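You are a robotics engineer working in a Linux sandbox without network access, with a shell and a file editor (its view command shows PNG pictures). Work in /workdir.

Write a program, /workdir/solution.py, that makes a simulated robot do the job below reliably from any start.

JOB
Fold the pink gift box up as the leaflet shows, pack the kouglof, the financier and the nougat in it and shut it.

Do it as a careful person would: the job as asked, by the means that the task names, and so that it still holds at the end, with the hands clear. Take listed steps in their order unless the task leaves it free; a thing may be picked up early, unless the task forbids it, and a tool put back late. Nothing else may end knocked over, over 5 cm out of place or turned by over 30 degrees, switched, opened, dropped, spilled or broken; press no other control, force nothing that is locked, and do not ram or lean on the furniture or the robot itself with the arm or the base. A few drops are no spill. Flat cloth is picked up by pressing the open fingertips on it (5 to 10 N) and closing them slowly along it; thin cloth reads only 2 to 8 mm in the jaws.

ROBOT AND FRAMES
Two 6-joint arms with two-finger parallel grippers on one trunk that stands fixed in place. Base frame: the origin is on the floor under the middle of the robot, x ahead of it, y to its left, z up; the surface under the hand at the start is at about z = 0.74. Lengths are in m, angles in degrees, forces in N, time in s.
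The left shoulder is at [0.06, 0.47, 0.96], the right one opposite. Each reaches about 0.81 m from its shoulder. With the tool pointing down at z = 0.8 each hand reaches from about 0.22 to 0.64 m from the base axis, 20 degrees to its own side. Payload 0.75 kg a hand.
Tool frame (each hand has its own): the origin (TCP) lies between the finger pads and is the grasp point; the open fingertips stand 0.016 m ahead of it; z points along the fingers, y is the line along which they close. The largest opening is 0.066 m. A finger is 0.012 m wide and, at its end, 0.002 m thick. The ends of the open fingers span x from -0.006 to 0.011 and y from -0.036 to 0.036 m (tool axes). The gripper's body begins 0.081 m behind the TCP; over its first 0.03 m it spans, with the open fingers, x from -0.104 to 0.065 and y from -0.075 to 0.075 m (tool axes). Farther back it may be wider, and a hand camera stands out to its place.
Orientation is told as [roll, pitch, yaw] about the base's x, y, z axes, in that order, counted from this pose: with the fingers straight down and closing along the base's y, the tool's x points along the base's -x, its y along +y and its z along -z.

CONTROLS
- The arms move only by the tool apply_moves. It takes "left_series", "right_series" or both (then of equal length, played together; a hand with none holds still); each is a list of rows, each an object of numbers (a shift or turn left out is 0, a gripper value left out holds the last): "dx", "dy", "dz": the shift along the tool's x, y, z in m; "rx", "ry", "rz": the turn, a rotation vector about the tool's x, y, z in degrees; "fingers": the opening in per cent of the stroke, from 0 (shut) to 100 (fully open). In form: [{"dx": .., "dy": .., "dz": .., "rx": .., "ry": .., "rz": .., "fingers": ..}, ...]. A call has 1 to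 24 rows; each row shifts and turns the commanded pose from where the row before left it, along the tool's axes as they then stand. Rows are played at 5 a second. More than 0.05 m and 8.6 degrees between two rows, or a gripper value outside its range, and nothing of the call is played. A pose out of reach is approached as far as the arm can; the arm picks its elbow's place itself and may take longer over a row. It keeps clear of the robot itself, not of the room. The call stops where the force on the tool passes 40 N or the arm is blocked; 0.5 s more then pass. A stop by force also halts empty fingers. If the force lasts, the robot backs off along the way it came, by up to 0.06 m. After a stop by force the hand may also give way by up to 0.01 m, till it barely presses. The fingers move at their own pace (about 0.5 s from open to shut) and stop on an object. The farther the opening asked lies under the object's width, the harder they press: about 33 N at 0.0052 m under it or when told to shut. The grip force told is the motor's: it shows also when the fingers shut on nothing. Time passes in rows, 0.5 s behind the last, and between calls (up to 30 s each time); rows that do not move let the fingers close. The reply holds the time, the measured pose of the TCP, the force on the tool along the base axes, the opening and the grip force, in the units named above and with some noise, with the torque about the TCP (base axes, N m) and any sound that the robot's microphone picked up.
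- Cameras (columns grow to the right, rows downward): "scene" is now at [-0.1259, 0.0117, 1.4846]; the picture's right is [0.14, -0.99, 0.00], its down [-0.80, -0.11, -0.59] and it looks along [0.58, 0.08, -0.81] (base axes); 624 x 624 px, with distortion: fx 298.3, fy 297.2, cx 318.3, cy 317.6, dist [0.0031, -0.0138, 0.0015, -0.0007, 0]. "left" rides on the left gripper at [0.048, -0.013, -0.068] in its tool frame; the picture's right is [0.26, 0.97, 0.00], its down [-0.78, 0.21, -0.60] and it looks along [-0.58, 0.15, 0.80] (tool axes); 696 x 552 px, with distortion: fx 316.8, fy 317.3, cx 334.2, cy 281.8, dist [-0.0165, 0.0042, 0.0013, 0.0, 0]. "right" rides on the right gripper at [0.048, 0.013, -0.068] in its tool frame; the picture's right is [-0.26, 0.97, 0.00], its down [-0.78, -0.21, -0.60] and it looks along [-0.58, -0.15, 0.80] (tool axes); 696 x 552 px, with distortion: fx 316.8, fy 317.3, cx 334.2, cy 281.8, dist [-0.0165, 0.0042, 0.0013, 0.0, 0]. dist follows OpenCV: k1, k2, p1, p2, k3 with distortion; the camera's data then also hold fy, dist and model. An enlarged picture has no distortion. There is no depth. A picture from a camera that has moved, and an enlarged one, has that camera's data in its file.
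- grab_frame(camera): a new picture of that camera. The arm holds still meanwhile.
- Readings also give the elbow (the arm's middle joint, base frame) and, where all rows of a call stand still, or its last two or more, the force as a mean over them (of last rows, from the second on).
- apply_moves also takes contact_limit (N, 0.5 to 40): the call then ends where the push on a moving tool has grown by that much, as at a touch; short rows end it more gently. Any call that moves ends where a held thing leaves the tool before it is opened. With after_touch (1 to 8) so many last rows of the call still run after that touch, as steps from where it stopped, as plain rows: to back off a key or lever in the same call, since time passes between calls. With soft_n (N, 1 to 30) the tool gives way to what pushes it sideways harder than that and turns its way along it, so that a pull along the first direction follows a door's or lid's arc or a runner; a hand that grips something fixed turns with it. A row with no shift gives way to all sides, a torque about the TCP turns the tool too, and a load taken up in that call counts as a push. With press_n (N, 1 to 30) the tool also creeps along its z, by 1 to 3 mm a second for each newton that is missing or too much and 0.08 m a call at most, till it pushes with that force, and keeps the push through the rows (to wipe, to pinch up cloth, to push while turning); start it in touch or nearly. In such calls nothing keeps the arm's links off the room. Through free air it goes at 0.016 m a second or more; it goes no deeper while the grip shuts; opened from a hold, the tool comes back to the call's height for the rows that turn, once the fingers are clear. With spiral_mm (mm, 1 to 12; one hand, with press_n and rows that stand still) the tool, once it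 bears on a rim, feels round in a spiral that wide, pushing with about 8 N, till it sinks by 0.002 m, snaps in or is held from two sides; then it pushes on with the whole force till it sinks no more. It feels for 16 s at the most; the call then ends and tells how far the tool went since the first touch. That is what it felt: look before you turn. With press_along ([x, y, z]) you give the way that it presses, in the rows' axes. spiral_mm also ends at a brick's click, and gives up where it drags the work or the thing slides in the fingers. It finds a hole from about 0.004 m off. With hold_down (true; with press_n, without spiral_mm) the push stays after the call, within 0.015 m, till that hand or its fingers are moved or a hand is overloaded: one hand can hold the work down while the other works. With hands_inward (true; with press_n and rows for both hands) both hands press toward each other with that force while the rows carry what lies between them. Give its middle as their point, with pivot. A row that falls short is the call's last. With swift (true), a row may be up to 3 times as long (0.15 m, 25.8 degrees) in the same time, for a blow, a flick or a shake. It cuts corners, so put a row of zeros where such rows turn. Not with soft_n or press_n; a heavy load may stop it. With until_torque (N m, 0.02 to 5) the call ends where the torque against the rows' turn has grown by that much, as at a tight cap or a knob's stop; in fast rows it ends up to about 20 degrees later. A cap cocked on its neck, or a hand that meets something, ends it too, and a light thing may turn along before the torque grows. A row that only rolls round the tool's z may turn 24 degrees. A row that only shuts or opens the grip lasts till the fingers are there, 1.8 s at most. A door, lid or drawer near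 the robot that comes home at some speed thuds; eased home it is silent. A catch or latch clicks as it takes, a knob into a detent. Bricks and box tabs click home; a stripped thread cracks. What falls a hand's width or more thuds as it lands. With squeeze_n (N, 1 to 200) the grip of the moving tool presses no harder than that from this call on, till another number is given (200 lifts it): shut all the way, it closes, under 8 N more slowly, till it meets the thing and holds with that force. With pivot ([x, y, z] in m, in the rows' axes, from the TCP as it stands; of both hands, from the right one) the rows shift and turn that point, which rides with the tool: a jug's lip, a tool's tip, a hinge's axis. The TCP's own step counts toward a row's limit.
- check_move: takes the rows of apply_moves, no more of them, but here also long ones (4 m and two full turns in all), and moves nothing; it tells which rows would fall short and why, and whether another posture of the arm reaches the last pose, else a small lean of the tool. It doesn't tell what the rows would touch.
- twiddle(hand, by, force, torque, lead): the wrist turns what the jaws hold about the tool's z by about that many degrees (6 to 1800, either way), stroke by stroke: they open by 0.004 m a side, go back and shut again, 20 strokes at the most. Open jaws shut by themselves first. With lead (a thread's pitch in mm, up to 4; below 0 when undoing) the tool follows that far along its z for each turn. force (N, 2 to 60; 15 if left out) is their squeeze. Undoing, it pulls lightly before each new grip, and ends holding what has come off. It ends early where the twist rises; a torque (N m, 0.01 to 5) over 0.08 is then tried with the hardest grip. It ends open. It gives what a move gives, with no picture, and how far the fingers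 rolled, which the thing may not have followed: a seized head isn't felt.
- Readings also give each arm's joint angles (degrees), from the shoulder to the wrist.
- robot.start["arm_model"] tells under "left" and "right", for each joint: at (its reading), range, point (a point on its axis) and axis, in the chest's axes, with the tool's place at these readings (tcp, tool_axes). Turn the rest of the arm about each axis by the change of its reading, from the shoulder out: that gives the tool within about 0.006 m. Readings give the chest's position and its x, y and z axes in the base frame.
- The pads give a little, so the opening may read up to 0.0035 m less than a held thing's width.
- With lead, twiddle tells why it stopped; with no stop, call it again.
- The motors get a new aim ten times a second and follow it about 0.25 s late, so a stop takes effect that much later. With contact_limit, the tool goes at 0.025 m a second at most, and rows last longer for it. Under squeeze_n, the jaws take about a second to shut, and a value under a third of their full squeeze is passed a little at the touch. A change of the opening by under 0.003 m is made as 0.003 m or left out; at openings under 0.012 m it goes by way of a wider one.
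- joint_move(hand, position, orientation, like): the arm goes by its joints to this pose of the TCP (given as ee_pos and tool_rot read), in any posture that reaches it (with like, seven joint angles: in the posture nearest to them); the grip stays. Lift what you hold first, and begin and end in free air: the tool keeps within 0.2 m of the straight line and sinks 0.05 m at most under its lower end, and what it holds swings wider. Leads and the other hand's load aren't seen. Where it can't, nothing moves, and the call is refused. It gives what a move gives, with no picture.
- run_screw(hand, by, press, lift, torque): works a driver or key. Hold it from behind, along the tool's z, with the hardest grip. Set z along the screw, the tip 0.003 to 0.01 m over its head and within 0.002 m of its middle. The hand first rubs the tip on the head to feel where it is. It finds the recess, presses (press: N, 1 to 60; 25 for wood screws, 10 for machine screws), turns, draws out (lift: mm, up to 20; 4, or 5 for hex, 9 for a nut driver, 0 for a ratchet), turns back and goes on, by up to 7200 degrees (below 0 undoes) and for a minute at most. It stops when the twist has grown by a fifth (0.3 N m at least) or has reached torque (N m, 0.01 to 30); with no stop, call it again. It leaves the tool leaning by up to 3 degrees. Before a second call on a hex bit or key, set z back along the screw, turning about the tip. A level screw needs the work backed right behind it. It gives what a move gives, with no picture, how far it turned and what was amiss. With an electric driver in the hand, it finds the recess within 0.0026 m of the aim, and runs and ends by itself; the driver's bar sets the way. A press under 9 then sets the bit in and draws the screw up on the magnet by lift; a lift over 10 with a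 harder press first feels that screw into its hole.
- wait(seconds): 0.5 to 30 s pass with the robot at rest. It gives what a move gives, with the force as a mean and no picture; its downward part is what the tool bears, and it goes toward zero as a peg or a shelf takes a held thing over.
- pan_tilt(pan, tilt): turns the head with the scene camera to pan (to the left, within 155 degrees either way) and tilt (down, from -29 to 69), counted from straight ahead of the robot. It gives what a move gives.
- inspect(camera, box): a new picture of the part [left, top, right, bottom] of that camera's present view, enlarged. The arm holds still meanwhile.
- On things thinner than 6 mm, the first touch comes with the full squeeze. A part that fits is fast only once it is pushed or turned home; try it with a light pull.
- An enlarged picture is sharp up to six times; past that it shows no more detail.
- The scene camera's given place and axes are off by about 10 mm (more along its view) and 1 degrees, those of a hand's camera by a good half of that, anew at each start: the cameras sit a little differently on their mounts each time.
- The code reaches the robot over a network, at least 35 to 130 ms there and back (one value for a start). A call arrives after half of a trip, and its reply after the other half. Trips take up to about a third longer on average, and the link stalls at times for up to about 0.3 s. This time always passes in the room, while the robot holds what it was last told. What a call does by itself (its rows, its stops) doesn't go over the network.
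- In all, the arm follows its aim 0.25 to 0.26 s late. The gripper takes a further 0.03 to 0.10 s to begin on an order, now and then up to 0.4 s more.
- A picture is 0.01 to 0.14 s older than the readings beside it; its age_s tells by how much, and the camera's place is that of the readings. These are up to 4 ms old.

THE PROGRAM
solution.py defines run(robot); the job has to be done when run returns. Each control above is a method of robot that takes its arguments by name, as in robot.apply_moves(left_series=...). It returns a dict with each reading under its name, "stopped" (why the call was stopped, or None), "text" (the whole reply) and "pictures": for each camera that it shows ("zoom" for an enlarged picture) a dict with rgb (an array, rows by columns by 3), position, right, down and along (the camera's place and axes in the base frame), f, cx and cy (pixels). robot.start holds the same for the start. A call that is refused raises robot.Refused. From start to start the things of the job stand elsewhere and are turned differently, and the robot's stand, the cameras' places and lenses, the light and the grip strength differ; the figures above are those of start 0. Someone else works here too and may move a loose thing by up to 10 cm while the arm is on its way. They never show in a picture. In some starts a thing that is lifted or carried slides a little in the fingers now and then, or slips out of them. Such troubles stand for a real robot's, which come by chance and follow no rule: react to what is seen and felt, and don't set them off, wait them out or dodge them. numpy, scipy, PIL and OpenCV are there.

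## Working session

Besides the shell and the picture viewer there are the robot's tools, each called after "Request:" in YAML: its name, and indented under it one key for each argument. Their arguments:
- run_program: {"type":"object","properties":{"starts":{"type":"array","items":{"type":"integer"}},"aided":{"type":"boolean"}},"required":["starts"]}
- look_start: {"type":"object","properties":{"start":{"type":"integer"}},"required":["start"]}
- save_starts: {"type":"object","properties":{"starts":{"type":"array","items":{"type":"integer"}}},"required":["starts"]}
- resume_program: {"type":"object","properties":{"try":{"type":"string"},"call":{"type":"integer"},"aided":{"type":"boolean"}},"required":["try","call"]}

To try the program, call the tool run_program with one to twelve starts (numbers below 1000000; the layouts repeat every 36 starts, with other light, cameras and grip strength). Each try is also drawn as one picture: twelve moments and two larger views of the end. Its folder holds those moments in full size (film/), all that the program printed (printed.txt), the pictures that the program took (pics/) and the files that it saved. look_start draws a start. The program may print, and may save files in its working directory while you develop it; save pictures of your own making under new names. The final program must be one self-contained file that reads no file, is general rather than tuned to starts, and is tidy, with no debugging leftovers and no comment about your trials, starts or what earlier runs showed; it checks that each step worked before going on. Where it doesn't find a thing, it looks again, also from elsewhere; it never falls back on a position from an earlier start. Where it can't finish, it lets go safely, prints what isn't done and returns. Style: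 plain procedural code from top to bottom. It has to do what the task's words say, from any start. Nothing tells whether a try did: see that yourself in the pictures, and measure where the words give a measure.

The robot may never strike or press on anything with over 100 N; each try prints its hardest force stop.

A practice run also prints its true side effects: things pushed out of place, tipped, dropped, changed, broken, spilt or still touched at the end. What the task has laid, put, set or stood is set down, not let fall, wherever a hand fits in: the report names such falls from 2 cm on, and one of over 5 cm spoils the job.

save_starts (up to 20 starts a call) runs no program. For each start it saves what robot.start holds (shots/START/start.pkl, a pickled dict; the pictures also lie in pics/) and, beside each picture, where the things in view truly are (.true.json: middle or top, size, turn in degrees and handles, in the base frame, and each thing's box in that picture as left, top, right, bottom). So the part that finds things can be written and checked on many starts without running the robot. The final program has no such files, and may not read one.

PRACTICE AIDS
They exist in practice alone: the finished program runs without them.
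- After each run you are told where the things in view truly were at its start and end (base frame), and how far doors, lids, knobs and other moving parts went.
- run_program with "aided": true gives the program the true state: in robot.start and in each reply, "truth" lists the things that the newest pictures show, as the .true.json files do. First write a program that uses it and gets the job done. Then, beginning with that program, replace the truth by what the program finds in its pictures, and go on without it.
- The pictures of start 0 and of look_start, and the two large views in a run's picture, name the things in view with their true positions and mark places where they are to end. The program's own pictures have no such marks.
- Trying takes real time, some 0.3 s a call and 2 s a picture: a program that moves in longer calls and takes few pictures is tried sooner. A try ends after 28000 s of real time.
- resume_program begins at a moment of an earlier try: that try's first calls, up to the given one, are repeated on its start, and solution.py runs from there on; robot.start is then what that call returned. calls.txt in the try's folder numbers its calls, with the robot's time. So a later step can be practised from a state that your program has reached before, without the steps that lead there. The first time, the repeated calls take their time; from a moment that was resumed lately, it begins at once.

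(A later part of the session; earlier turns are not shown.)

```bash
cd /workdir/src; cat g_job.py; sed -n 95,135p c_cal.py; cat dry.py | head -120
```

```text
# ---------------------------------------------------------------- the job

def back_out(hand):
    """Let go of whatever the fingers pinch, and draw the hand back by the first way that is free."""
    start = here(hand)
    start.opening = state.arms[hand].opening = max(start.opening, min(OPEN, gap(hand) + 10) if gap(hand) > 0.8 else 0)
    for length, height in ((70, 15), (30, 60), (50, 0)):
        with contextlib.suppress(Trouble):
            move(hand, *[here(hand)] * 2)
            return move(hand, backed(here(hand), length, height), step=10, squeeze_n=200)


def withdraw():
    """After a mishap: put back a cake that is still held, and take both hands out of the way."""
    with contextlib.suppress(Trouble):
        if state.carrying:
            set_down(state.carrying.origin)
    state.carrying = None
    for _ in range(3):
        for hand in HANDS:
            if hand not in state.holds and state.arms[hand].aim[0][2] < TABLE + 230:
                back_out(hand)
        with contextlib.suppress(Trouble):
            return clear_hands()
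        state.holds.clear()


def keep_place():
    """Bring the box to the place chosen for the present work, unless it is there or its lid is down."""
    for _ in range(4):
        leeway = 20 if state.box["front"] > 60 else 33
        if state.station is None or state.box["lid"] > 35 or spread_of(state.station - place()) < leeway:
            return
        if state.box["back"] > 15:
            carry(state.station)
        else:
            slide(state.station, {"right": [(150, 0), (125, 75), (85, -20), (70, 130)], "left": [(-60, 60), (-85, 0), (-60, 130)]})


def work_at(wish, weights=(2, 1, 12), brink=65, reach=695):
    """Choose the box's place for the next steps, as near to a wished one as there is room."""
    state.wish = vec(max(wish[0], min(state.front_edge + brink, 400)), *wish[1:]), weights, brink, reach
    state.bad_places, state.bad_choices = [], []
    state.station = station(*state.wish)


def achieve(what, done, step, hinges=None, tries=4, recheck=None):
    """Repeat a step until its result shows, with other stances and at last at another place.

    `hinges` gives the ranges of those that a mishap may leave anywhere.
    """
    for left in range(tries, 0, -1):
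        if done():
            return
        if any(state.box[wall] < 50 for wall in state.standing):
            raise Trouble("a wall has fallen back")
        if left == 2 < tries and state.wish:
            state.bad_places.append(place())
            state.station = station(*state.wish)
        try:
            state.choices = []
            keep_place()
            step()
            if done():
                return
            clear_hands()
        except (Trouble, state.robot.Refused) as trouble:
            print("While %s: %s." % (what, trouble))
            state.bad_choices += state.choices[-1:]
            withdraw()
        look(hinges, suspects=HINGES)
        if recheck:
            recheck()
    if not done():
        raise Trouble(what + " did not work")


def bent(name, angle):
    return lambda: state.box[name] > angle


def get_ready():
    """Calibrate both hands and survey the table."""
    calibrate("left")
    survey_table()
    state.front_edge = min(c[:, 0].min() for c in corners(state.box))
    if np.hypot(*(at(150, 0, 0) - shoulder("right"))[:2]) > 660 or at(150, 0, 0)[0] < 240:
        goal = station(vec(310, 180, state.box["yaw"]), (1, 1, 50))
        achieve("drawing the blank nearer", lambda: np.hypot(*(goal - place())[:2]) < 30, lambda: slide(goal, {"left": [(0, 35)]}))
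    calibrate("right")


def raise_back():
    def hold_floor():
        hold("right", 85, -20, 25, (-30, -40), (43,), (-90,))

    def tip_flap():
        hold_floor()
        tip_up("left", "flap", ("back", -20, 180), 209.3)

    def lift():
        achieve("tipping the flap up", bent("flap", 11), tip_flap, {"flap": (0, 36)}, 6)
        hold_floor()
        lift_lid()

    def overfold():
        hold_floor()
        overfold_back()

    work_at((np.clip(state.leaflet - 295, 275, 310), 205, -62), (2, 1, 15), 0, np.inf)
    hinges = {"back": (0, 100), "lid": (-45, 90), "flap": (-25, 36)}
    achieve("lifting the lid", bent("back", 28), lift, hinges)
    achieve("folding the back wall", bent("back", 76), overfold, hinges)
    state.standing.add("back")


def raise_front():
    def hold_floor():
        hold("right", 135, 5, 27, (-15, 0, -30), (30, 36, 41), (-90,))

    def fold():
        hold_floor()
        fold_front()

    work_at((380, 160, -107), (4, 1, 9))
    for name, frame, *how in (("right inner", ("right outer", -28, -90, 16), 120.8),
                              ("left inner", ("left outer", -28, -90, 16), 120.8),
                              ("front", ("front", -95, 180, 16), 57.3, 126)):
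        achieve("tipping the %s wall up" % name, bent(name, 11), lambda: tip_up("left", name, frame, *how), {name: (0, 36)}, 6)
    achieve("folding the front wall", bent("front", 76), fold, {"front": (0, 100)})
    state.standing.add("front")


def hold_opposite(hand):
    """Hold the box so that this hand can work at the ears and the strip of its side."""
    if hand == "right":
        # The fingers stand right behind the front wall, which would else give way before its ear does.
        hold("left", -30, -36, 25, (180,), (8, 14, 20), (0,), ignore=["front"])
    else:
        hold("right", 30, 0, 25, (0, -45, -90), (8, 14, 20, 26), (180, 0, -90, 90))


def turn_ear(hand, wall):
    def fold():
        hold_opposite(hand)
        fold_ear(hand, wall)

    name = "%s %s ear" % (hand, wall)
    achieve("folding the " + name, bent(name, 66), fold, {name: (-30, 105)})


def raise_strip(hand):
    """Turn both ears of one side in and bend that side's strip up."""
    def bend():
        hold_opposite(hand)
        raise_side(hand)

    turn_ear(hand, "front")
    turn_ear(hand, "back")
    achieve("raising the %s side" % hand, bent(hand + " outer", 22), bend, {hand + " outer": (0, 60), hand + " inner": (0, 70)})


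def hold_beside(hand):
    """Hold the box so that this hand can work at its side wall."""
    if hand == "right":
        hold("left", -65, -10, 22, (-135, -90, 180), (14, 8, 20), (0, 45, 90, -45))
    else:
        hold("right", 50, -5, 22, (0, -25, -45), (8, 14, 20), (90, 180, -90))


def stand_back_wall():
    """Try to stand the back wall upright by either ear, since the ears of a sagging wall stand in the side walls' way."""
    def square():
        hand = next(hands) if state.box["right inner"] < 55 else "left"
        turn_ear(hand, "back")
        hold_beside(hand)
        square_back(hand)

    hands = iter(("right", "left"))
    with contextlib.suppress(Trouble):
        achieve("standing the back wall up", bent("back", 84), square, {"back": (60, 100)}, 2)


def lock_side(hand):
    """Roll a side wall over the ears until its tab clicks into the floor."""
    def lock():
        if not closed():
            if not state.locked:
                stand_back_wall()
            if state.box[hand + " top"] < 30:
                raise_strip(hand)
            hold_beside(hand)
            crease_top(hand)
            if state.box[hand + " outer"] < 25:
                return
        hold_beside(hand)
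        roll_over(hand)
        if closed():
            click_home(hand)

    def locked():
        return hand + " outer" in state.locked or state.clicks > clicks and closed()

    clicks, closed = state.clicks, bent(hand + " outer", 80)
    achieve("locking the %s wall" % hand, locked, lock,
            {hand + " outer": (0, 92), hand + " top": (0, 100), hand + " inner": (0, 120)}, 6)
    angles = {hand + " outer": 89.5, hand + " top": 87, hand + " inner": 92, hand + " front ear": 89.5, hand + " back ear": 89.5}
    if hand == "left":
        angles.update(front=89.6, back=89.6)
    state.box.update(angles)
    state.locked.update(angles)


def fold_wing(hand):
    def fold():
        if hand == "right":
            hold("left", -20, -8, 22, (-135, 180, -90), (8, 14, 0), (180, 90, 0, -90))
        else:
            hold_beside(hand)
        if state.box[hand + " wing"] < 25:
            bend_wing(hand)
        pinch_wing(hand)

    achieve("folding the %s wing" % hand, bent(hand + " wing", 84), fold, {hand + " wing": (0, 125)})


def pack_cakes():
    def packed():
        clear_hands()
        return all([inside_box(find_cake(name).foot) for name in CAKES])

    def pack_the_rest():
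        for name in CAKES:
            if not inside_box(state.cakes[name].foot):
                pack(name)

    state.cakes, obstacles, state.obstacles = {}, state.obstacles, state.fixtures
    achieve("packing the cakes", packed, pack_the_rest, tries=6)
    state.obstacles = obstacles


def shut_box():
    def tucked():
        return state.box["lid"] > 68

    def tuck():
        hold_wall()
        achieve("bending the flap", lambda: state.box["flap"] > 36 or state.box["lid"] > 20, lambda: (hold_wall(), bend_flap("left")), hinges)
        hold_wall()
        shut_lid()

    hinges = {"lid": (-50, 93), "flap": (0, 100)}
    for _ in range(3):
        achieve("tucking the flap in", tucked, tuck, hinges, recheck=look_at_lid)
        press_lid()
        if state.box["lid"] > 82:
            return
    raise Trouble("the lid does not stay shut")


def run(robot):
    try:
        begin(robot)
        get_ready()
        raise_back()
        raise_front()
        work_at((365, 140, -93))
        raise_strip("right")
        work_at((330, 110, -81))
        lock_side("right")
        work_at((330, 110, -97))
        raise_strip("left")
        lock_side("left")
        fold_wing("left")
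        fold_wing("right")
        work_at((315, 50, -42), (3, 1.5, 1.5), 35, np.inf)
        pack_cakes()
        work_at((335, 110, -85))
        shut_box()
    except (Trouble, robot.Refused) as trouble:
        print("The job is not done: %s." % trouble)
        withdraw()
        if len(shots) > 4 and spread_of(place(find_blank()) - place(box)) < 17:
            break
    else:
        raise Trouble("the %s hand's camera does not make out the flat box" % hand)
    state.shots += shots
    adjust(state.shots)
    state.box, state.overview.pose = dict(box), camera_pose(state.overview)
    for name in HANDS:
        resume_from_here(name)
        anchor(name)


def begin(robot):
    state.robot, state.reading, state.shots = robot, robot.start, []
    state.carrying, state.holds, state.clicks, state.locked = None, {}, 0, set()
    state.wish, state.station, state.bad_places, state.choices, state.bad_choices = None, None, [], [], []
    state.arms = {hand: SimpleNamespace(offset=np.zeros(6), opening=OPEN, idle=0, held_at=0) for hand in HANDS}
    for hand in HANDS:
        resume_from_here(hand)
    state.mounts = {camera: np.zeros(6) for camera in MOUNT_SPREAD}
    play({hand: swing(hand, park_key(hand)) for hand in HANDS})
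# kinematic dry run of ../solution.py over layouts.  usage: dry.py "starts"
import sys,os,json,glob
os.chdir('/tmp'); exec(open('/workdir/solution.py').read())
def layout(s):
    T={}
    if s>=100:
        x,y,w=SYN[s-100]; a=vec(cos(w+90),sin(w+90))*.08; SLATE[s]=(435,670) if s%2 else (485,620)
        return {'pink gift box':dict(centre=(.33+.03*(s%3),.28),yaw=-100+12*(s%4)),'financier':dict(centre=(x/1e3,y/1e3),yaw=w),'kouglof':dict(centre=vec(x,y)/1e3+a,yaw=w),'nougat':dict(centre=vec(x,y)/1e3-a,yaw=w)}
    for f in glob.glob('/workdir/shots/%d/pics/*.true.json'%s):
        for t in json.load(open(f))['things']: T[t['name']]=t
    return T
SLATE={0:(435,670),1:(485,470),2:(435,450),3:(485,620),4:(435,520),5:(535,520),6:(435,490),7:(385,520),8:(535,550),9:(435,620),10:(385,520),11:(485,620),12:(435,520),13:(535,670),14:(435,570),15:(435,620),16:(485,670),17:(385,520),18:(435,670),19:(435,670)}
SYN=[(400,-140,0),(350,-70,90),(430,-110,45),(430,-110,135),(340,-150,20),(340,-130,140),(480,-70,70),(560,-120,100),(330,-300,30),(560,-260,150)]
def fplay(paths,**o):
    for h,rows in paths.items():
        for r in rows:
            if not reachable(h,r.pose): raise Trouble('%s unreachable %s in %s q %s'%(h,np.round(r.pose[0]),D.stack,np.round(inverse(h,r.pose))))
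        a=state.arms[h]; a.aim,a.push,a.opening=r.pose,r.push,r.opening
        if D.stack and _inspect.stack(0)[2].function=='move':
            m=np.min([margins(h,k,np.zeros((1,3)),22,False) for k in rows[::2]],axis=0); bad=' '.join('%s %.0f'%(n,v) for n,v in zip(MN,m) if v<1 and n!='table')
            if bad: say('    move',h[0],_inspect.stack(0)[3].function,bad)
_play=fplay; nop=lambda *a,**k:None
actual=lambda h:state.arms[h].aim; force=lambda h:-state.arms[h].push; anchor=settle=insist=look=_rest=nop; D.dry=True
gap=lambda h:{'pack':50}.get(D.stack[-1] if D.stack else '',3)
def lean(h,n): move(h,key(state.arms[h].aim[0],state.arms[h].aim[1],None,Z*(2-n)))
def level(h,w,edge,reach,shove): arrive(h,w((edge+5,8),86,OPEN,1)); return 87,0
_tu=tip_up
def tip_up(*a):
    global gap
    g=gap; gap=lambda h:60
    try:_tu(*a)
    finally: gap=g
_look=look
_ch=click_home
def click_home(h): _ch(h); state.clicks+=1
def look_at_lid(): clear_hands(); state.box.update(lid=88,flap=90)
def begin(r): state.arms={h:SimpleNamespace(offset=np.zeros(6),aim=park_key(h).pose,opening=OPEN,push=np.zeros(3),idle=0,held_at=0) for h in HANDS}; state.holds={}; state.carrying=False; state.reading={}; state.clicks=0; state.station=state.wish=None; state.locked=set(); state.bad_places=[]; state.choices=[]; state.bad_choices=[]; state.robot=SimpleNamespace(Refused=KeyError)
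def calibrate(h):
    if h=='left': b=T['pink gift box']; state.box=flat_box(b['centre'][0]*1000,b['centre'][1]*1000,b['yaw'])
    survey_poses(h,8)
def survey_table():
    f=T['financier']; c=vec(*f['centre'][:2],0)*1000+Z*745; sx,sy=SLATE[S]
    state.dish=np.r_[filled(c,118,270,f['yaw']),filled(c+20*Z,64,216,f['yaw'])]; state.leaflet=sx+190
    state.fixtures=np.r_[filled(vec(sx,sy-52,745),310,84,0),[(state.leaflet+.2*z,y,TABLE+z) for y in range(sy-680,sy-200,15) for z in range(0,281,20)]]; state.obstacles=np.r_[state.fixtures,state.dish]
def find_cake(n):
    return state.cakes.setdefault(n,SimpleNamespace(foot=vec(*T[n]['centre'][:2],0)*1000+Z*DISH_TOP,yaw=T[n]['yaw']))
def hover_over(n):
    a,b=plan_cake(n); c=box_points(); note('right','take tilt %.0f'%np.degrees(np.arccos(-a.pose[1][2,2])),[a],c,12,5); note('right','give',[b],c,12,3); travel('right',backed(a,0,50)); return a,b
print=lambda *a:say('PRINT',*a)
for S in eval(sys.argv[1]):
    T=layout(S)
    if 'slate platter' in T: SLATE[S]=tuple(int(round(x*1000)) for x in T['slate platter']['centre'][:2])
    D.lines=[]; D.stack=[]; t0=time.time(); run(SimpleNamespace(Refused=KeyError)); out=[]; op=''
    for l in D.lines:
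        l=' '.join(l.split()[1:]); w=l.split()[0]
        if w in('slide','carry'): out.append(w[0]+l[l.index('['):].replace('.','').replace(' ',',')); op=w
        elif w in('plan','move') or w=='PRINT' and 'END' not in l:
            x='%s:%s'%(op,l.replace('plan ','') if os.environ.get('V') or w!='plan' else l.split()[1]+('T' if 'travel' in l else '')+l.split('|')[1])
            if x not in out: out.append(x)
        elif w not in('pressed','grip','==','PRINT'): op=l.replace('left','l').replace('right','r').replace(' ','.')
    _print(S,*out,'(%.0fs)'%(time.time()-t0),sep=' ; ',flush=True)
```

```bash
cd /workdir/src; cat d_ops.py; cat cy_station.py
```

```text
# ---------------------------------------------------------------- touching the box

TIP_HALF_WIDTH = 6.25


def stance(azimuth, tilt, camera):
    """Tool axes in the box frame: the shaft leans by `tilt` toward `azimuth`, and the camera is toward the azimuth `camera`."""
    shaft = along(*direction(azimuth, tilt))
    return tool_axes(shaft, np.cross(-shaft, along(*direction(camera, 90))))


def backed(goal, length=0, height=0):
    """The waypoint drawn back along the tool and lifted."""
    return key(goal.pose[0] - goal.pose[1][:, 2] * length + Z * height, goal.pose[1], goal.opening)


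def arrive(hand, goal, length=0, height=90):
    """Go to a waypoint at the box; unless the box is held, see first that it is still in its place."""
    travel(hand, backed(goal, length, height))
    if not state.holds:
        before = place()
        look()
        if spread_of(place() - before) > 10:
            raise Trouble("the box has been moved")
    move(hand, goal, step=20)
    settle(hand)


def lean(hand, newtons):
    """Make the fingertips press down with this force; it is built up from below, since easing off misleads the reading."""
    arm, drop, push = state.arms[hand], 0, 0.6 * newtons
    for _ in range(8):
        move(hand, key(arm.aim[0] - Z * drop, arm.aim[1], None, -Z * push), step=4)
        missing = newtons - (force(hand)[2] - arm.idle)
        if missing < 0.1 * newtons:
            return
        more = np.clip(newtons - 2 - push, 0, 0.6 * missing)
        drop, push = 2.5 if missing > 0.85 * newtons else (0.6 * missing - more) / 4.5, push + more
    if missing > 0.5 * newtons:
        raise Trouble("the %s hand finds no hold" % hand)


def insist(hand, limit=12):
    """Push harder until the hand, held back by the card, has come to its waypoint."""
    arm = state.arms[hand]
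    (point, axes), push, extra = arm.aim, arm.push, 0
    for _ in range(3):
        short = (point - actual(hand)[0]) @ unit(push)
        if short < 1 or extra == limit:
            return
        extra = min(limit, extra + 1.2 * short)
        move(hand, key(point + extra * unit(push), axes, None, push), step=4)


def touching(point, axes):
    """The waypoint at which the shut fingertips just touch a point from above."""
    return key(point + Z * TIP_HALF_WIDTH * abs(axes[2, 0]), axes, 0)


def press(hand, touch, newtons):
    """Set the shut fingertips down and lean on them; the jaws must not slant by much over 40 degrees, or a tip digs in."""
    arrive(hand, backed(touch, 0, 8), 70, 10)
    state.arms[hand].idle = force(hand)[2]
    state.holds[hand] = None
    move(hand, touch, step=4)
    lean(hand, newtons)
    state.arms[hand].held_at = actual(hand)[0]


def clear_hands():
    """Let go of the box and take both hands aside."""
    for hand in list(state.holds):
        move(hand, backed(here(hand), 0, 14), step=7)
        del state.holds[hand]
        move(hand, backed(here(hand), 65, 15))
    for hand in sorted(HANDS, key=lambda hand: -state.arms[hand].aim[0][2]):
        if distance(state.arms[hand].aim, park_key(hand).pose, 10, 10) > 1:
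            travel(hand, park_key(hand))


def holding(hand, spot):
    """Whether a hand has been set on this spot of the box and still presses there."""
    arm = state.arms[hand]
    return (state.holds.get(hand) == spot and force(hand)[2] - arm.idle > 12
            and np.linalg.norm(actual(hand)[0] - arm.held_at) < 5)


def hold(hand, u, v, newtons, *stances, ignore=()):
    """Press the box on the table at a point of its floor, so that the other hand can work."""
    if holding(hand, (u, v)):
        return
    clear_hands()
    look()

    def plan(*how):
        touch = touching(at(u, v, CARD), stance(*how))
        return [key(*backed(touch, 0, 3).pose, 0, -Z * newtons), backed(touch, 70, 18)]

    press(hand, touching(at(u, v, CARD), stance(*easiest(hand, plan, *stances, ignore=ignore))), newtons)
    state.holds[hand] = u, v
    look()


def drag(way, spins):
    """Slide the box along a way under the fingertips that press on it, while each hand turns by its angle in `spins`."""
    way = np.concatenate([np.linspace(a, b, 2 + int(spread_of(b - a) / 11))[1:] for a, b in zip(way, way[1:])])
    turned, paths = way[-1, 2] - state.box["yaw"], {}
    for hand in state.holds:
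        arm = state.arms[hand]
        start = key((*actual(hand)[0][:2], arm.aim[0][2]), arm.aim[1], 0)
        track = carried(start, way, -arm.push[2], np.clip(spins[hand] * turned / (turned ** 2 + 1), 0, 1))
        paths[hand] = track + [track[-1], key(*track[-1].pose, 0, arm.push * Z)]
    play(paths)
    state.box.update(zip(("x", "y", "yaw"), way[-1]))
    look()


def slide(goal, grips):
    """Slide the flat blank toward a new place, as far as the arms turn and the fingertips keep their hold.

    `grips` gives, for each hand that is to press on it, the points (u, v) to choose from.
    """
    clear_hands()
    look()
    way, follow, spots = route(goal), {}, {}
    if abs(goal[2] - way[0, 2]) > 48:
        goal = way[abs(way[:, 2] - way[0, 2]) < 33][-1]
        way = route(goal)
    for hand, points in grips.items():
        def touch(point, azimuth, tilt, camera):
            return touching(at(*point, CARD), stance(azimuth if hand == "right" else 180 - azimuth, tilt, camera))

        def plan(share, *how):
            return [backed(touch(*how), 70, 18)] + carried(backed(touch(*how), 0, 3), way[::3], 22, share)

        on_table = [point for point in points if at(*point, 0)[0] > state.front_edge] or points[-1:]
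        stances = ((30, 40, 20), (-90, 90)) if hand == "right" else ((15, 25, 5), (-90, 90, 180, 225, 135))
        follow[hand], spots[hand], *how = easiest(hand, plan, (1, 0.3), on_table, (-20, 10, -45, 35), *stances, way=way[::3])
        press(hand, touch(spots[hand], *how), 16 if state.holds else 22)
    look()
    legs = np.array_split(way[1:], min(6, 1 + int(spread_of(goal - way[0]) / 55))) + [[goal]] * (len(grips) - 1)
    for before, leg in zip([way[:1]] + legs, legs):
        slip = max(np.hypot(*(actual(hand)[0] - at(*spot, 0))[:2]) for hand, spot in spots.items())
        if slip > 35 or spread_of(goal - place()) < 15:
            break
        drag(np.r_[[place()], leg], {hand: share * (leg[-1][2] - before[-1][2]) for hand, share in follow.items()})
    clear_hands()
    look()


def crease_frame(name, offset, camera, side=0, spin=0):
    """A function that gives waypoints in a plane across the crease between the floor and a wall.

    It takes a point (outward, up) from the crease, the elevation of the hand's shaft
    over the outward direction, and which tip is there: -1 inner, 1 outer, 0 both.
    The shaft leans out of that plane by `side`, toward the side where the camera is.
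    """
    panel = PANELS[name]
    outward, aside = along(*panel.outward), along(*direction(camera, 90))
    origin = at(*(panel.hinge[:2] + np.abs(panel.outward[1::-1]) * offset), CARD / 2)
    sign = np.sign(tool_axes(Z, outward)[:, 0] @ aside)

    def waypoint(place, elevation, opening, tip=0, push=(0, 0), width=None):
        shaft = outward * cos(elevation) + Z * sin(elevation)
        across = outward * sin(elevation) - Z * cos(elevation)
        point = (origin + outward * place[0] + Z * place[1] - across * tip * (width or opening) / 2
                 + shaft * TIP_HALF_WIDTH * abs(sin(side)))
        return key(point, tool_axes(shaft * cos(side) + aside * sin(side), sign * across) @ turn(Z, spin), opening,
                   outward * push[0] + Z * push[1])

    return waypoint


def polar(radius, angle):
    return radius * vec(cos(angle), sin(angle))


def steps(start, end, size):
    return np.linspace(start, end, math.ceil(abs(end - start) / size) + 1)[1:]


def chain_point(*links):
    """The end of a chain of panels, each given by its length and its angle to the one before."""
    return sum(polar(length, angle) for (length, _), angle in zip(links, np.cumsum([a for _, a in links])))


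def rest(seconds):
    call("wait", seconds=seconds)


# ---------------------------------------------------------------- room for the box

def place(box=None):
    return vec(*[(box or state.box)[name] for name in ("x", "y", "yaw")])


def spread_of(change):
    """How far a change of place moves the box's ends."""
    return np.hypot(*change[:2]) + 2.5 * abs(change[2])


def laid_out(places, points):
    """Where points of the box frame lie for each place of the box; all points are complex numbers."""
    places = np.asarray(places)
    return points * np.exp(1j * np.radians(places[:, 2:])) + places @ [[1], [1j], [0]]


def overreach(places, point, reach):
    """For each place, by how much a point of the box lies beyond `reach` from the right shoulder."""
    return np.maximum(abs(laid_out(places, point)[:, 0] - shoulder("right") @ (1, 1j, 0)) - reach, 0)


def clearances(places):
    """For each place, how far the low parts of the box would be from the other things."""
    points = border({**state.box, "x": 0, "y": 0, "yaw": 0}, 2000 * Z)[0][::2]
    moved = laid_out(places, points[points[:, 2] < TABLE + 28] @ (1, 1j, 0))
    things = np.r_[state.fixtures, state.dish]
    ground = cKDTree(things[things[:, 2] < TABLE + 10, :2])
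    return np.minimum(ground.query(np.dstack([moved.real, moved.imag]), distance_upper_bound=30)[0].min(1), 30)


def station(wish, weights, brink=65, reach=np.inf):
    """The place (x, y, yaw) nearest to the wished one at which the box lies clear of the other things.

    Its middle keeps `brink` behind where the blank first lay, since the table may end there, and its
    right back corner keeps within `reach` of the right shoulder.  Places where a step has failed are avoided.
    """
    changes = np.array(list(itertools.product(range(-50, 61, 10), range(-80, 221, 10), range(-15, 16, 5))))
    places = wish + changes
    costs = (np.linalg.norm(changes * weights, axis=1) + 30 * np.maximum(16 - clearances(places), 0)
             + 5 * np.maximum(min(wish[0], state.front_edge + brink) - places[:, 0], 0)
             + 6 * overreach(places, 135 + 90j, reach))
    for failed in state.bad_places:
        costs += 150 * (spread_of((places - failed).T) < 45)
    return places[np.argmin(costs)]


def route(goal):
    """Places along a short way from the box's present place to `goal` that passes the other things.

    The box's right end stays where the right hand can follow it.
    """
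    start, routes = place(), []
    least = min(14, clearances([start])[0])
    for dx, dy, share in itertools.product((0, -25, 25, -50, 50), (0, -25, 25, -50, 50, 90), (0.5, 0.1, 0.9)):
        via = start + (goal - start) * (0.5, 0.5, share) + (dx, dy, 0)
        middle = np.clip(round(12 * spread_of(via - start) / (spread_of(via - start) + spread_of(goal - via) + 1)), 1, 11)
        way = np.r_[np.linspace(start, via, middle + 1), np.linspace(via, goal, 13 - middle)[1:]]
        room = clearances(way)
        cost = (np.hypot(dx, dy) + 20 * abs(share - 0.5) + np.sum(15 * np.maximum(least - room, 0) + 1.5 * np.maximum(25 - room, 0))
                + 2 * np.sum(overreach(way, 150, 670)) + np.sum(np.maximum(315 - laid_out(way, 150).real, 0)))
        routes.append((cost, len(routes), way))
    return min(routes)[2]


def carried(waypoint, way, newtons=0, follow=1):
    """The waypoints of a hand that moves with the box along a way, pressing it on the table with some force.

    The hand makes the share `follow` of the box's turn.
    """
    start, track = place(), [waypoint]
    for stop in way:
        point = vec(*stop[:2], 0) + turn(Z, stop[2] - start[2]) @ (waypoint.pose[0] - (*start[:2], 0))
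        onward = point - track[-1].pose[0]
        track.append(key(point, turn(Z, follow * (stop[2] - start[2])) @ waypoint.pose[1], waypoint.opening,
                         newtons * (0.48 * onward / (np.linalg.norm(onward) + 1e-3) - Z)))
    return track[1:]
```

```bash
cd /workdir/src; cat e_fold.py; cat /tmp/sub.py; cat exn.py
```

```text
# ---------------------------------------------------------------- folding

LID_PARTS = ("lid", "flap", "left wing", "right wing")


def level(hand, w, edge, reach, shove):
    """Press both open fingertips down, the outer one on the table; return the elevation and depth at which both bear."""
    def outer_share():
        axis = np.cross(w((1, 0), 90, 0).pose[0] - w((0, 0), 90, 0).pose[0], Z)
        return 1000 * np.array(state.reading[hand + "_moment"]) @ axis / (OPEN / 2)

    arrive(hand, w((edge + 5, 8), 86, OPEN, 1))
    idle, depth = outer_share(), -2
    move(hand, w((edge + 5, 0.5), 86, OPEN, 1), w((edge + 5, 0.5), 86, OPEN, 1, (0, -2)),
         *[w((reach, 0.5), 86, OPEN, 1, (-shove, -n)) for n in (3, 6, 9, 12, 14, 16, 18)], step=3)
    for elevation in np.arange(86, 91, 0.5):
        move(hand, w((reach, -1.5 - depth), elevation, OPEN, 1, (-shove, -20)), step=3)
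        if outer_share() - idle < -0.4 * force(hand)[2] < -6:
            break
        depth += np.clip((23 - force(hand)[2]) / 4, 0, 2) - (force(hand)[2] > 32)
    return elevation, depth


def tip_up(hand, name, frame, edge, top=130):
    """Pinch a flat panel between its edge and the card behind its crease, and tip it so that its edge stays off the table.

    If the other hand holds the box, the outer finger is first drawn against the edge, which gives it a deeper bite.
    """
    w = crease_frame(*frame)
    reach, shove = (edge - 2, 4) if state.holds else (edge + 5, 0)
    heel, span = reach - OPEN, edge - reach + OPEN
    elevation, depth = level(hand, w, edge, reach, shove)
    move(hand, *[w((heel, 1.5 - depth), elevation, 49, -1, (-shove, -21), span)] * 4, step=2, squeeze_n=18)
    for elevation in np.arange(94, top + 1, 4):
        move(hand, w((heel, 2 - depth), elevation, 47, -1, (-shove, -21 - shove / 2), span - 2), angle=3)
        if gap(hand) < 48.5:
            break
        if elevation in (98, top):
            rest(4)
        depth += np.clip((24 - force(hand)[2]) / 8, -1, 1)
    held = gap(hand)
    move(hand, w((heel, 2), elevation, held, -1), w((heel, 9), elevation, OPEN, -1, width=held), squeeze_n=200)
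    move(hand, w((heel, 30), elevation, OPEN, -1), w((heel, 50), 90, OPEN, -1))
    state.box[name] = 20
    look({name: (0, 36)})


def lift_lid():
    """Hook the flap's edge, pinch the lid and swing it up, which sets the back wall well off the table."""
    w, flap = crease_frame("back", 0, 180), state.box["flap"]
    edge = chain_point((157.5, 0), (51.8, flap))

    def hooked(share):
        elevation = 78 - 25 * share
        tip = chain_point((57.8, 28 * share), (99.7, 20 * share), (51.8, flap + 6 * share))
        return w(tip - polar(edge[1] + 8 * share, elevation), elevation, OPEN, 1, (-2, 0.5))

    def pinched(back, lid, opening, newtons=0, reach=83, tip=0):
        point = chain_point((57.8, back), (reach, lid)) + polar(1.5 * tip, back + lid - 90)
        return w(point, back + lid, opening, tip, polar(newtons, back + lid + 90))

    arrive("left", w((edge[0] + 10, 4), 78, OPEN, 1), 0, 45)
    move("left", w((edge[0] + 8, 0), 78, OPEN, 1), w((edge[0] - 4, 0), 78, OPEN, 1, (-2, 0)), step=4)
    move("left", *[hooked(share) for share in steps(0, 1, 0.05)])
    move("left", pinched(28, 20, OPEN, 2, 113, 1), pinched(28, 20, OPEN, 2, 83, 1), step=8)
    move("left", pinched(28, 20, 3, 0, 83, 1), *[pinched(28, 20, 0)] * 3)
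    if gap("left") < 0.8:
        raise Trouble("the lid is not between the fingers")
    move("left", *[pinched(back, lid, 0, newtons, 97) for back, lid, newtons in ((60, 14, 3), (80, 12, 4), (100, 10, 5))],
         step=12, angle=5)
    rest(4)
    move("left", pinched(75, 5, 0, 1, 97), pinched(50, 4, 0, 0, 97), step=20)
    move("left", pinched(50, 4, 50, 0, 97), w(polar(228, 52), 62, 50))
    state.box.update(back=48, lid=5)
    look({"back": (0, 75), "lid": (-15, 30), "flap": (0, 36)})


def overfold_back():
    """Reach in behind the lid, down to the back wall, and push that wall over."""
    w, back = crease_frame("back", 0, 180), max(state.box["back"], 46)
    entry = min(48, state.box["back"] + 0.7 * state.box["lid"] - 4)

    def behind(radius, angle, elevation, newtons=0, frame=w):
        return frame(polar(radius, angle) + polar(3.5, angle - 90), elevation, 45, -1, polar(newtons, angle + 90))

    def plan(offset, elevation):
        aside = crease_frame("back", offset, 180)
        return [behind(228, entry + 4, elevation + 2, 0, aside), behind(226, entry, elevation, 0, aside),
                behind(192, entry, elevation - 2, 0, aside), behind(165, 62, 60, 1), behind(135, 74, 56, 2)]

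    keys = plan(*easiest("left", plan, (0, -30), (64, 70, 76), ignore=LID_PARTS))
    travel("left", keys[0])
    move("left", *keys[1:], behind(110, 78, 52, 2), w(polar(57.8, back) + (9, 28), 52, 40, -1), step=20)
    move("left", w(polar(57.8, back) + (5, 5), 52, 40, -1), behind(47, back + 10, 54, 3), step=6)
    move("left", *[behind(46, a, np.interp(a, (60, 95, 147), (55, 58, 63)), np.interp(a, (60, 95, 147), (4, 5, 12)))
                   for a in steps(back + 10, 147, 5)], step=5)
    insist("left")
    rest(11)
    move("left", behind(50, 120, 60, 3), behind(50, 95, 58), behind(55, 75, 55), step=10)
    move("left", backed(here("left"), 130))
    clear_hands()
    state.box.update({"back": 86, "lid": -24, "flap": 14, "left back ear": -21, "right back ear": -21})
    look({"back": (30, 100), "lid": (-45, 15), "flap": (-10, 36), "left back ear": (-45, 0), "right back ear": (-45, 0)})


def fold_front():
    """Hook the front wall's edge with the outer finger and fold the wall over."""
    start = state.box["front"]

    def plan(offset, side):
        w = crease_frame("front", offset, 0, side)

        def hooked(angle):
            depth = np.interp(angle, (20, 50), (start - 2, 15))
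            tip = polar(57.3, angle) - polar(depth, 78) if angle < 78 else polar(57.3 - depth, angle)
            return w(tip + polar(1.5, angle - 90), np.interp(angle, (90, 145), (78, 66)),
                     np.interp(angle, (50, 90), (OPEN, 40)), 1,
                     polar(np.interp(angle, (20, 45, 90, 147), (3, 4, 6, 9)), max(angle, 55) + 90))

        entry = [w((66, 7), 78, OPEN, 1), w((64, 2), 78, OPEN, 1), w((52, 2), 78, OPEN, 1, (-2, 0))]
        return (entry if start < 40 else [hooked(start - 20)] * 3) + [hooked(angle) for angle in steps(start, 147, 4)]

    keys = plan(*easiest("left", lambda *how: plan(*how)[::4], (55, 45, 35), (-8, 0, -16, 8, -24), ignore=["front"]))
    arrive("left", keys[0], 0, 70)
    move("left", *keys[1:3], step=3)
    move("left", *keys[3:], step=5)
    insist("left")
    rest(11)
    move("left", *[key(*k.pose, k.opening) for k in keys[-2:-18:-3]])
    move("left", backed(here("left"), 40))
    state.box.update({"front": 87, "left front ear": -14, "right front ear": -14})
    look({"front": (0, 100), "left front ear": (-24, 3), "right front ear": (-24, 3)}, {"left front ear": 0, "right front ear": 0})


def fold_ear(hand, wall):
    """Poke an ear round into the box with the shut fingertips."""
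    name, out, front = hand + " " + wall + " ear", -HANDS[hand], 1 if wall == "front" else -1
    start = state.box[name]

    def behind(angle, how, clear=0, newtons=0):
        axes, shift = placements({**state.box, name: angle})[name]
        azimuth, swerve, tilt, camera = how
        azimuth = front * (swerve * angle / 140 - azimuth)
        return key(shift + axes @ vec(out * 141, -front * 70, -4 - clear),
                   stance(azimuth if out > 0 else 180 - azimuth, tilt, camera), 0, axes[:, 2] * newtons)

    how = easiest(hand, lambda *how: [behind(start, how, 17)] + [behind(angle, how) for angle in (50, 100, 140)],
                  (25, 10, -5), (25, 50, 0), (38, 30, 46, 20, 54), range(0, 360, 45), ignore=[name])
    arrive(hand, behind(start, how, 17), 60, 0)
    move(hand, *[behind(a, how, 0, np.interp(a, (0, 140), (1, 3))) for a in steps(start, 140, 8)], step=6)
    rest(9)
    move(hand, *[behind(a, how) for a in steps(140, 85, 12)], behind(80, how, 8))
    move(hand, backed(here(hand), 60))
    state.box[name] = 85
    look({wall: (55, 100), name: (-30, 115)})


def side_frame(hand, plan, spins=(0,)):
    """The frame across a side wall's crease in which the hand has most room for plan(frame)."""
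    def frame(camera, lean, spin):
        return crease_frame(hand + " outer", -4 - lean / 3, camera, -lean * np.sign(camera), spin)

    strip = [hand + part for part in (" outer", " top", " inner", " front ear", " back ear")]
    return frame(*easiest(hand, lambda *how: plan(frame(*how)), (90, -90), (8, 0, 16, 24, -8), spins, ignore=strip))


def raise_side(hand):
    """Hook the side strip's end with the outer finger and bend the strip up."""
    edge = chain_point((65, 0), (55.8, state.box[hand + " inner"]))[0]

    def plan(w):
        return [w((edge + 9, 4), 66, OPEN, 1), w((edge + 7, 0), 66, OPEN, 1), w((edge - 9, 0), 66, OPEN, 1, (-2, 0))] + [
            w(polar(radius, angle), 66 - angle / 6, np.interp(angle, (35, 80), (OPEN, 45)), 1, polar(3, max(angle, 50) + 90))
            for radius, angle in ((104, 8), (95, 20), (85, 35), (76, 50), (72, 65), (72, 80), (72, 91))]

    w = side_frame(hand, plan)
    keys = plan(w)
    arrive(hand, keys[0], 0, 60)
    move(hand, *keys[1:], step=6)
    rest(5)
    move(hand, w(polar(72, 70), 53, 45, 1), w(polar(80, 42), 55, 45, 1), step=10)
    move(hand, backed(here(hand), 70))
    state.box.update({hand + " outer": 38, hand + " top": 1, hand + " inner": 38})
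    look({hand + " outer": (0, 60), hand + " inner": (0, 70)})


def square_back(hand):
    """Pinch an ear and use it as a lever to stand the sagging back wall upright."""
    name, out, start = hand + " back ear", -HANDS[hand], state.box["back"]

    def spot(angle, ear):
        axes, shift = placements({**state.box, "back": angle, name: ear})[name]
        return shift + axes @ vec(out * 134, 78, CARD / 2), axes

    def plan(slant, sign):
        def pinched(angle, opening, newtons=0, ear=97):
            point, axes = spot(angle, ear)
            return key(point, tool_axes(axes @ vec(out * sin(slant), cos(slant), 0), sign * axes[:, 2]), opening,
                       newtons * unit(spot(angle + 1, ear)[0] - point))

        # The ear is turned well in first, so that its corner comes down on the floor and not on the side wall.
        return [backed(pinched(start, 30, 0, 90), 55), pinched(start, 30, 0, 90), pinched(start, 0),
                *[pinched(94, 0, 12)] * 2, pinched(88, 0), pinched(88, 24, 0, 92)]

    keys = plan(*easiest(hand, plan, (20, 10, 30, 0, 35), (1, -1), ignore=[name]))
    arrive(hand, keys[0], 0, 20)
    move(hand, keys[1], step=15)
    grip(hand, 15)
    move(hand, *keys[2:5], step=3, angle=4)
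    rest(8)
    move(hand, *keys[5:], keys[6], backed(keys[6], 70), step=15, squeeze_n=200)
    state.box["back"] = 87
    look({"back": (70, 95), hand + " outer": (0, 60)})


def crease_top(hand):
    """Stand a side wall up, and fold its narrow top down with the ends of the shut fingers."""
    outer, top = state.box[hand + " outer"], state.box[hand + " top"]

    def plan(w):
        def behind(angle, newtons):
            return w(polar(np.interp(angle, (outer, 92), (63, 68.5)), angle) - polar(6.25, 136), 46, 0, 0, polar(newtons, angle + 90))

        def pressed(angle, wall, elevation, newtons, heading):
            ridge = chain_point((58.1, wall), (6.9, max(top, angle)))
            return w(ridge + polar(1.6, elevation), elevation, 0, 0, polar(newtons, heading))

        return [behind(outer - 12, 0), *[behind(angle, 3) for angle in np.linspace(outer, 92, 4)],
                *[pressed(*how) for how in ((0, 90, 46, 10, 220), (15, 90, 46, 22, 222), (35, 90, 55, 25, 232),
                                            (55, 90, 68, 24, 252), (70, 88, 80, 24, 268), (92, 87, 92, 27, 270))]]

    w = side_frame(hand, plan, (90, -90, 60, -60))
    keys = plan(w)
    arrive(hand, keys[0], 50, 0)
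    move(hand, *keys[1:5], step=6)
    settle(hand, 1.2, along(1, 0, 0))
    move(hand, *[k for k in keys[5:-1] for _ in range(2)], step=3, angle=3)
    settle(hand, 1.5, Z)
    move(hand, keys[-1], keys[-1], step=3, angle=3)
    insist(hand, 4)
    rest(6)
    move(hand, w((-3, 63), 90, 0), w((10, 100), 80, 0), step=10)
    state.box.update({hand + " outer": 53, hand + " top": 53})
    look({hand + " outer": (20, 85), hand + " top": (0, 80)})


def roll_over(hand):
    """Roll a side wall's inner half over the ears, squeeze it until its tab is over the slot, and stroke it down."""
    def plan(w):
        def rolled(angle, reach, elevation):
            tip = vec(-6, 59) + polar(reach, angle) + polar(1.5, angle - 90)
            return w(tip, elevation, (1 - tip[0]) / sin(elevation), -1, polar(3, angle + 90) - (4, 0))

        rolling = [w((62, 30), 42, OPEN, 1), *[w(polar(48, a), 42, OPEN, 1, polar(2.5, a + 90)) for a in (48, 68)],
                   w((1, 46), 46, 60, 1, (-4, 0)),
                   *[rolled(*how) for how in ((180, 28, 55), (200, 28, 60), (220, 30, 68), (235, 34, 79), (245, 42, 88))]]
        return (rolling if state.box[hand + " outer"] < 80 else [w((-3.5, 70), 90, 36)]) + [w((1.5, 11), 90, 28, 1, (-2, 0))]

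    w = side_frame(hand, plan)
    keys = plan(w)
    arrive(hand, keys[0], 50, 0)
    move(hand, *keys[1:], step=5, angle=4)
    move(hand, *[w((1.5, 11), 90, opening, 1, (0, 1)) for opening in (20, 14, 10) for _ in range(3)],
         *[w((-3.5, 11), 90, 0)] * 4, squeeze_n=20)
    move(hand, *[w((-3.5, 11), 90, 0)] * 4, *[w((-3.5, 7), 90, 0, 0, (0, -12))] * 7, step=1.5, squeeze_n=5)
    move(hand, w((-3.5, 7), 90, 14), w((-3.5, 7), 90, 26), w((-3.5, 80), 90, 26), w((10, 110), 80, 26), squeeze_n=200)
    parts = [hand + part for part in (" outer", " top", " inner")]
    state.box.update(zip(parts, (90, 80, 99)))
    look({parts[0]: (40, 92)}, dict(zip(parts, (52, 46, 68))))


def click_home(hand):
    """Press on a side wall's top until its tab is in the slot."""
    def plan(w):
        return [w((-6, 72), 86, 0), w((-6, 62), 86, 0), *[w((-6, 58), 86, 0, 0, (0, -n)) for n in (8, 16, 22, 22)]]

    w = side_frame(hand, plan, (90, -90, 60, -60))
    keys = plan(w)
    arrive(hand, keys[0], 30, 0)
    move(hand, *keys[1:], step=3)
    move(hand, keys[1], w((0, 100), 80, 0), step=12)
    state.box.update({hand + " top": 86, hand + " inner": 93})
    look({hand + " outer": (40, 92)})


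def wing_frame(hand, slant, sign):
    """A function that gives waypoints at a wing's crease, for a hand that slants from that crease by `slant`.

    It takes the front fingertip's place (outward, forward), the angle by which the jaws are turned
    forward about the crease, and the opening.
    """
    out = -HANDS[hand]
    axes, shift = placements(state.box)["lid"]
    origin, outward, upward, ahead = shift + axes @ vec(out * 97.3, 168, CARD / 2), out * axes[:, 0], axes[:, 1], axes[:, 2]

    def waypoint(place, angle, opening, push=(0, 0)):
        along_jaws, across = outward * cos(angle) + ahead * sin(angle), ahead * cos(angle) - outward * sin(angle)
        return key(origin + outward * place[0] + ahead * place[1] - across * opening / 2,
                   tool_axes(along_jaws * sin(slant) + upward * cos(slant), sign * across), opening,
                   outward * push[0] + ahead * push[1])

    return waypoint


def bend_wing(hand):
    """Take a wing of the lid loosely between the fingers and turn it forward, as far as the arm reaches."""
    start = state.box[hand + " wing"]

    def plan(top, *how):
        w = wing_frame(hand, *how)

        def straddled(angle, opening):
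            return w(polar(16, angle) + polar(opening / 2, angle + 90), angle, opening)

        return [straddled(start, 44), *[straddled(angle, 8) for angle in (start, *steps(start, top, 12))],
                straddled(0.7 * top, 8), straddled(0.57 * top, 30)]

    how = easiest(hand, plan, (92, 80), (45, 35, 60), (1, -1), ignore=[hand + " wing"])
    keys = plan(*how)
    arrive(hand, keys[0], 60, 0)
    move(hand, *keys[1:-2], step=8)
    rest(2)
    move(hand, *keys[-2:], backed(keys[-1], 60))
    state.box[hand + " wing"] = 0.6 * (how[0] - 17)
    look({hand + " wing": (0, 80)})


def pinch_wing(hand):
    """Roll a bent wing over onto the lid and pinch it there, so that it stays folded."""
    start = state.box[hand + " wing"]

    def plan(*how):
        w = wing_frame(hand, *how)

        def rolled(angle, reach):
            tip = polar(reach, angle) + polar(1.5, angle - 90) + (4, 0)
            behind_lid = np.interp(angle, (55, 80, 115, 140), (2.5, 8, 8, 2.5))
            return w(tip, 0, tip[1] + behind_lid, polar(3, angle + 90) * (1, 0))

        return [w((58, 10), 0, 14), w((38, 12), 0, 14.5), rolled(start, 33),
                *[rolled(angle, 35) for angle in steps(start, 160, 15)], w((-32, 1), 0, 2)]

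    keys = plan(*easiest(hand, plan, (60, 50, 70, 40), (1, -1), ignore=[hand + " wing", "lid"]))
    arrive(hand, keys[0], 40, 0)
    move(hand, *keys[1:6], step=6)
    move(hand, *keys[6:], step=6, squeeze_n=12)
    rest(8)
    move(hand, *[key(*k.pose, k.opening) for k in keys[-2:-8:-1]], backed(keys[-7], 70), squeeze_n=200)
    state.box[hand + " wing"] = 100
    look({hand + " wing": (0, 125)})


def bend_flap(hand):
    """Take the lid's flap loosely between the fingers and turn it forward."""
    lid, start = state.box["back"] + state.box["lid"], state.box["flap"]

    def plan(offset, camera, side):
        w = crease_frame("back", offset, camera, side)

        def straddled(leaning, angle, opening):
            return w(vec(0, 57.8) + chain_point((99.7, leaning), (16, angle)), leaning + angle, opening)

        return [straddled(lid, start, 44), straddled(lid, start, 8),
                *[straddled(np.interp(angle, (start, 75), (lid, 42)), angle, 8) for angle in steps(start, 108, 12)],
                straddled(55, 72, 8), straddled(62, 58, 30)]

    keys = plan(*easiest(hand, plan, (10, -20, -50), (180, 0), (0, 15, -15), ignore=LID_PARTS))
    arrive(hand, keys[0], 60, 0)
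    move(hand, *keys[1:6], step=8)
    move(hand, *keys[6:-2], step=8)
    rest(2)
    move(hand, *keys[-2:], backed(keys[-1], 60))
    state.box.update(lid=-25, flap=47)
    look({"lid": (-50, 10), "flap": (0, 80)})
def sub(f,a,b,n=1):
    f='/workdir/src/'+f; s=open(f).read(); assert s.count(a)>=1,(f,a); assert n!=1 or s.count(a)==1,(f,a,s.count(a)); open(f,'w').write(s.replace(a,b))
def between(f,a,b,new):
    f='/workdir/src/'+f; s=open(f).read(); i=s.index(a); j=s.index(b,i+1) if b else len(s); open(f,'w').write(s[:i]+new+s[j:])
"""exn.py file.py 'statements' RUN:CALL ... : one dev build that resumes from any of several marks"""
import sys,subprocess
f,st,*ms=sys.argv[1:]
d={}
for m in ms:
    run,c=m.split(':'); n=c.lstrip('c')
    if c[0]=='s': n=[l.split()[0] for l in open('/workdir/runs/%s/trace.txt'%run) if 'MARK %s '%c in l][0]
    else: c='c'+n
    t=[float(l.split()[1]) for l in open('/workdir/runs/%s/calls.txt'%run) if l.split()[0]==n][0]
    d[t]=open('/workdir/runs/%s/mark_%s.txt'%(run,c)).read(); print(run,n,t)
code="RESUMES=%r\nRESUME=1\n"%d+("EXP=%r\n"%open(f).read() if f!='-' else '')+st
subprocess.run(['./mk.sh']); open('/workdir/solution.py','a').write(code+'\n')
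```

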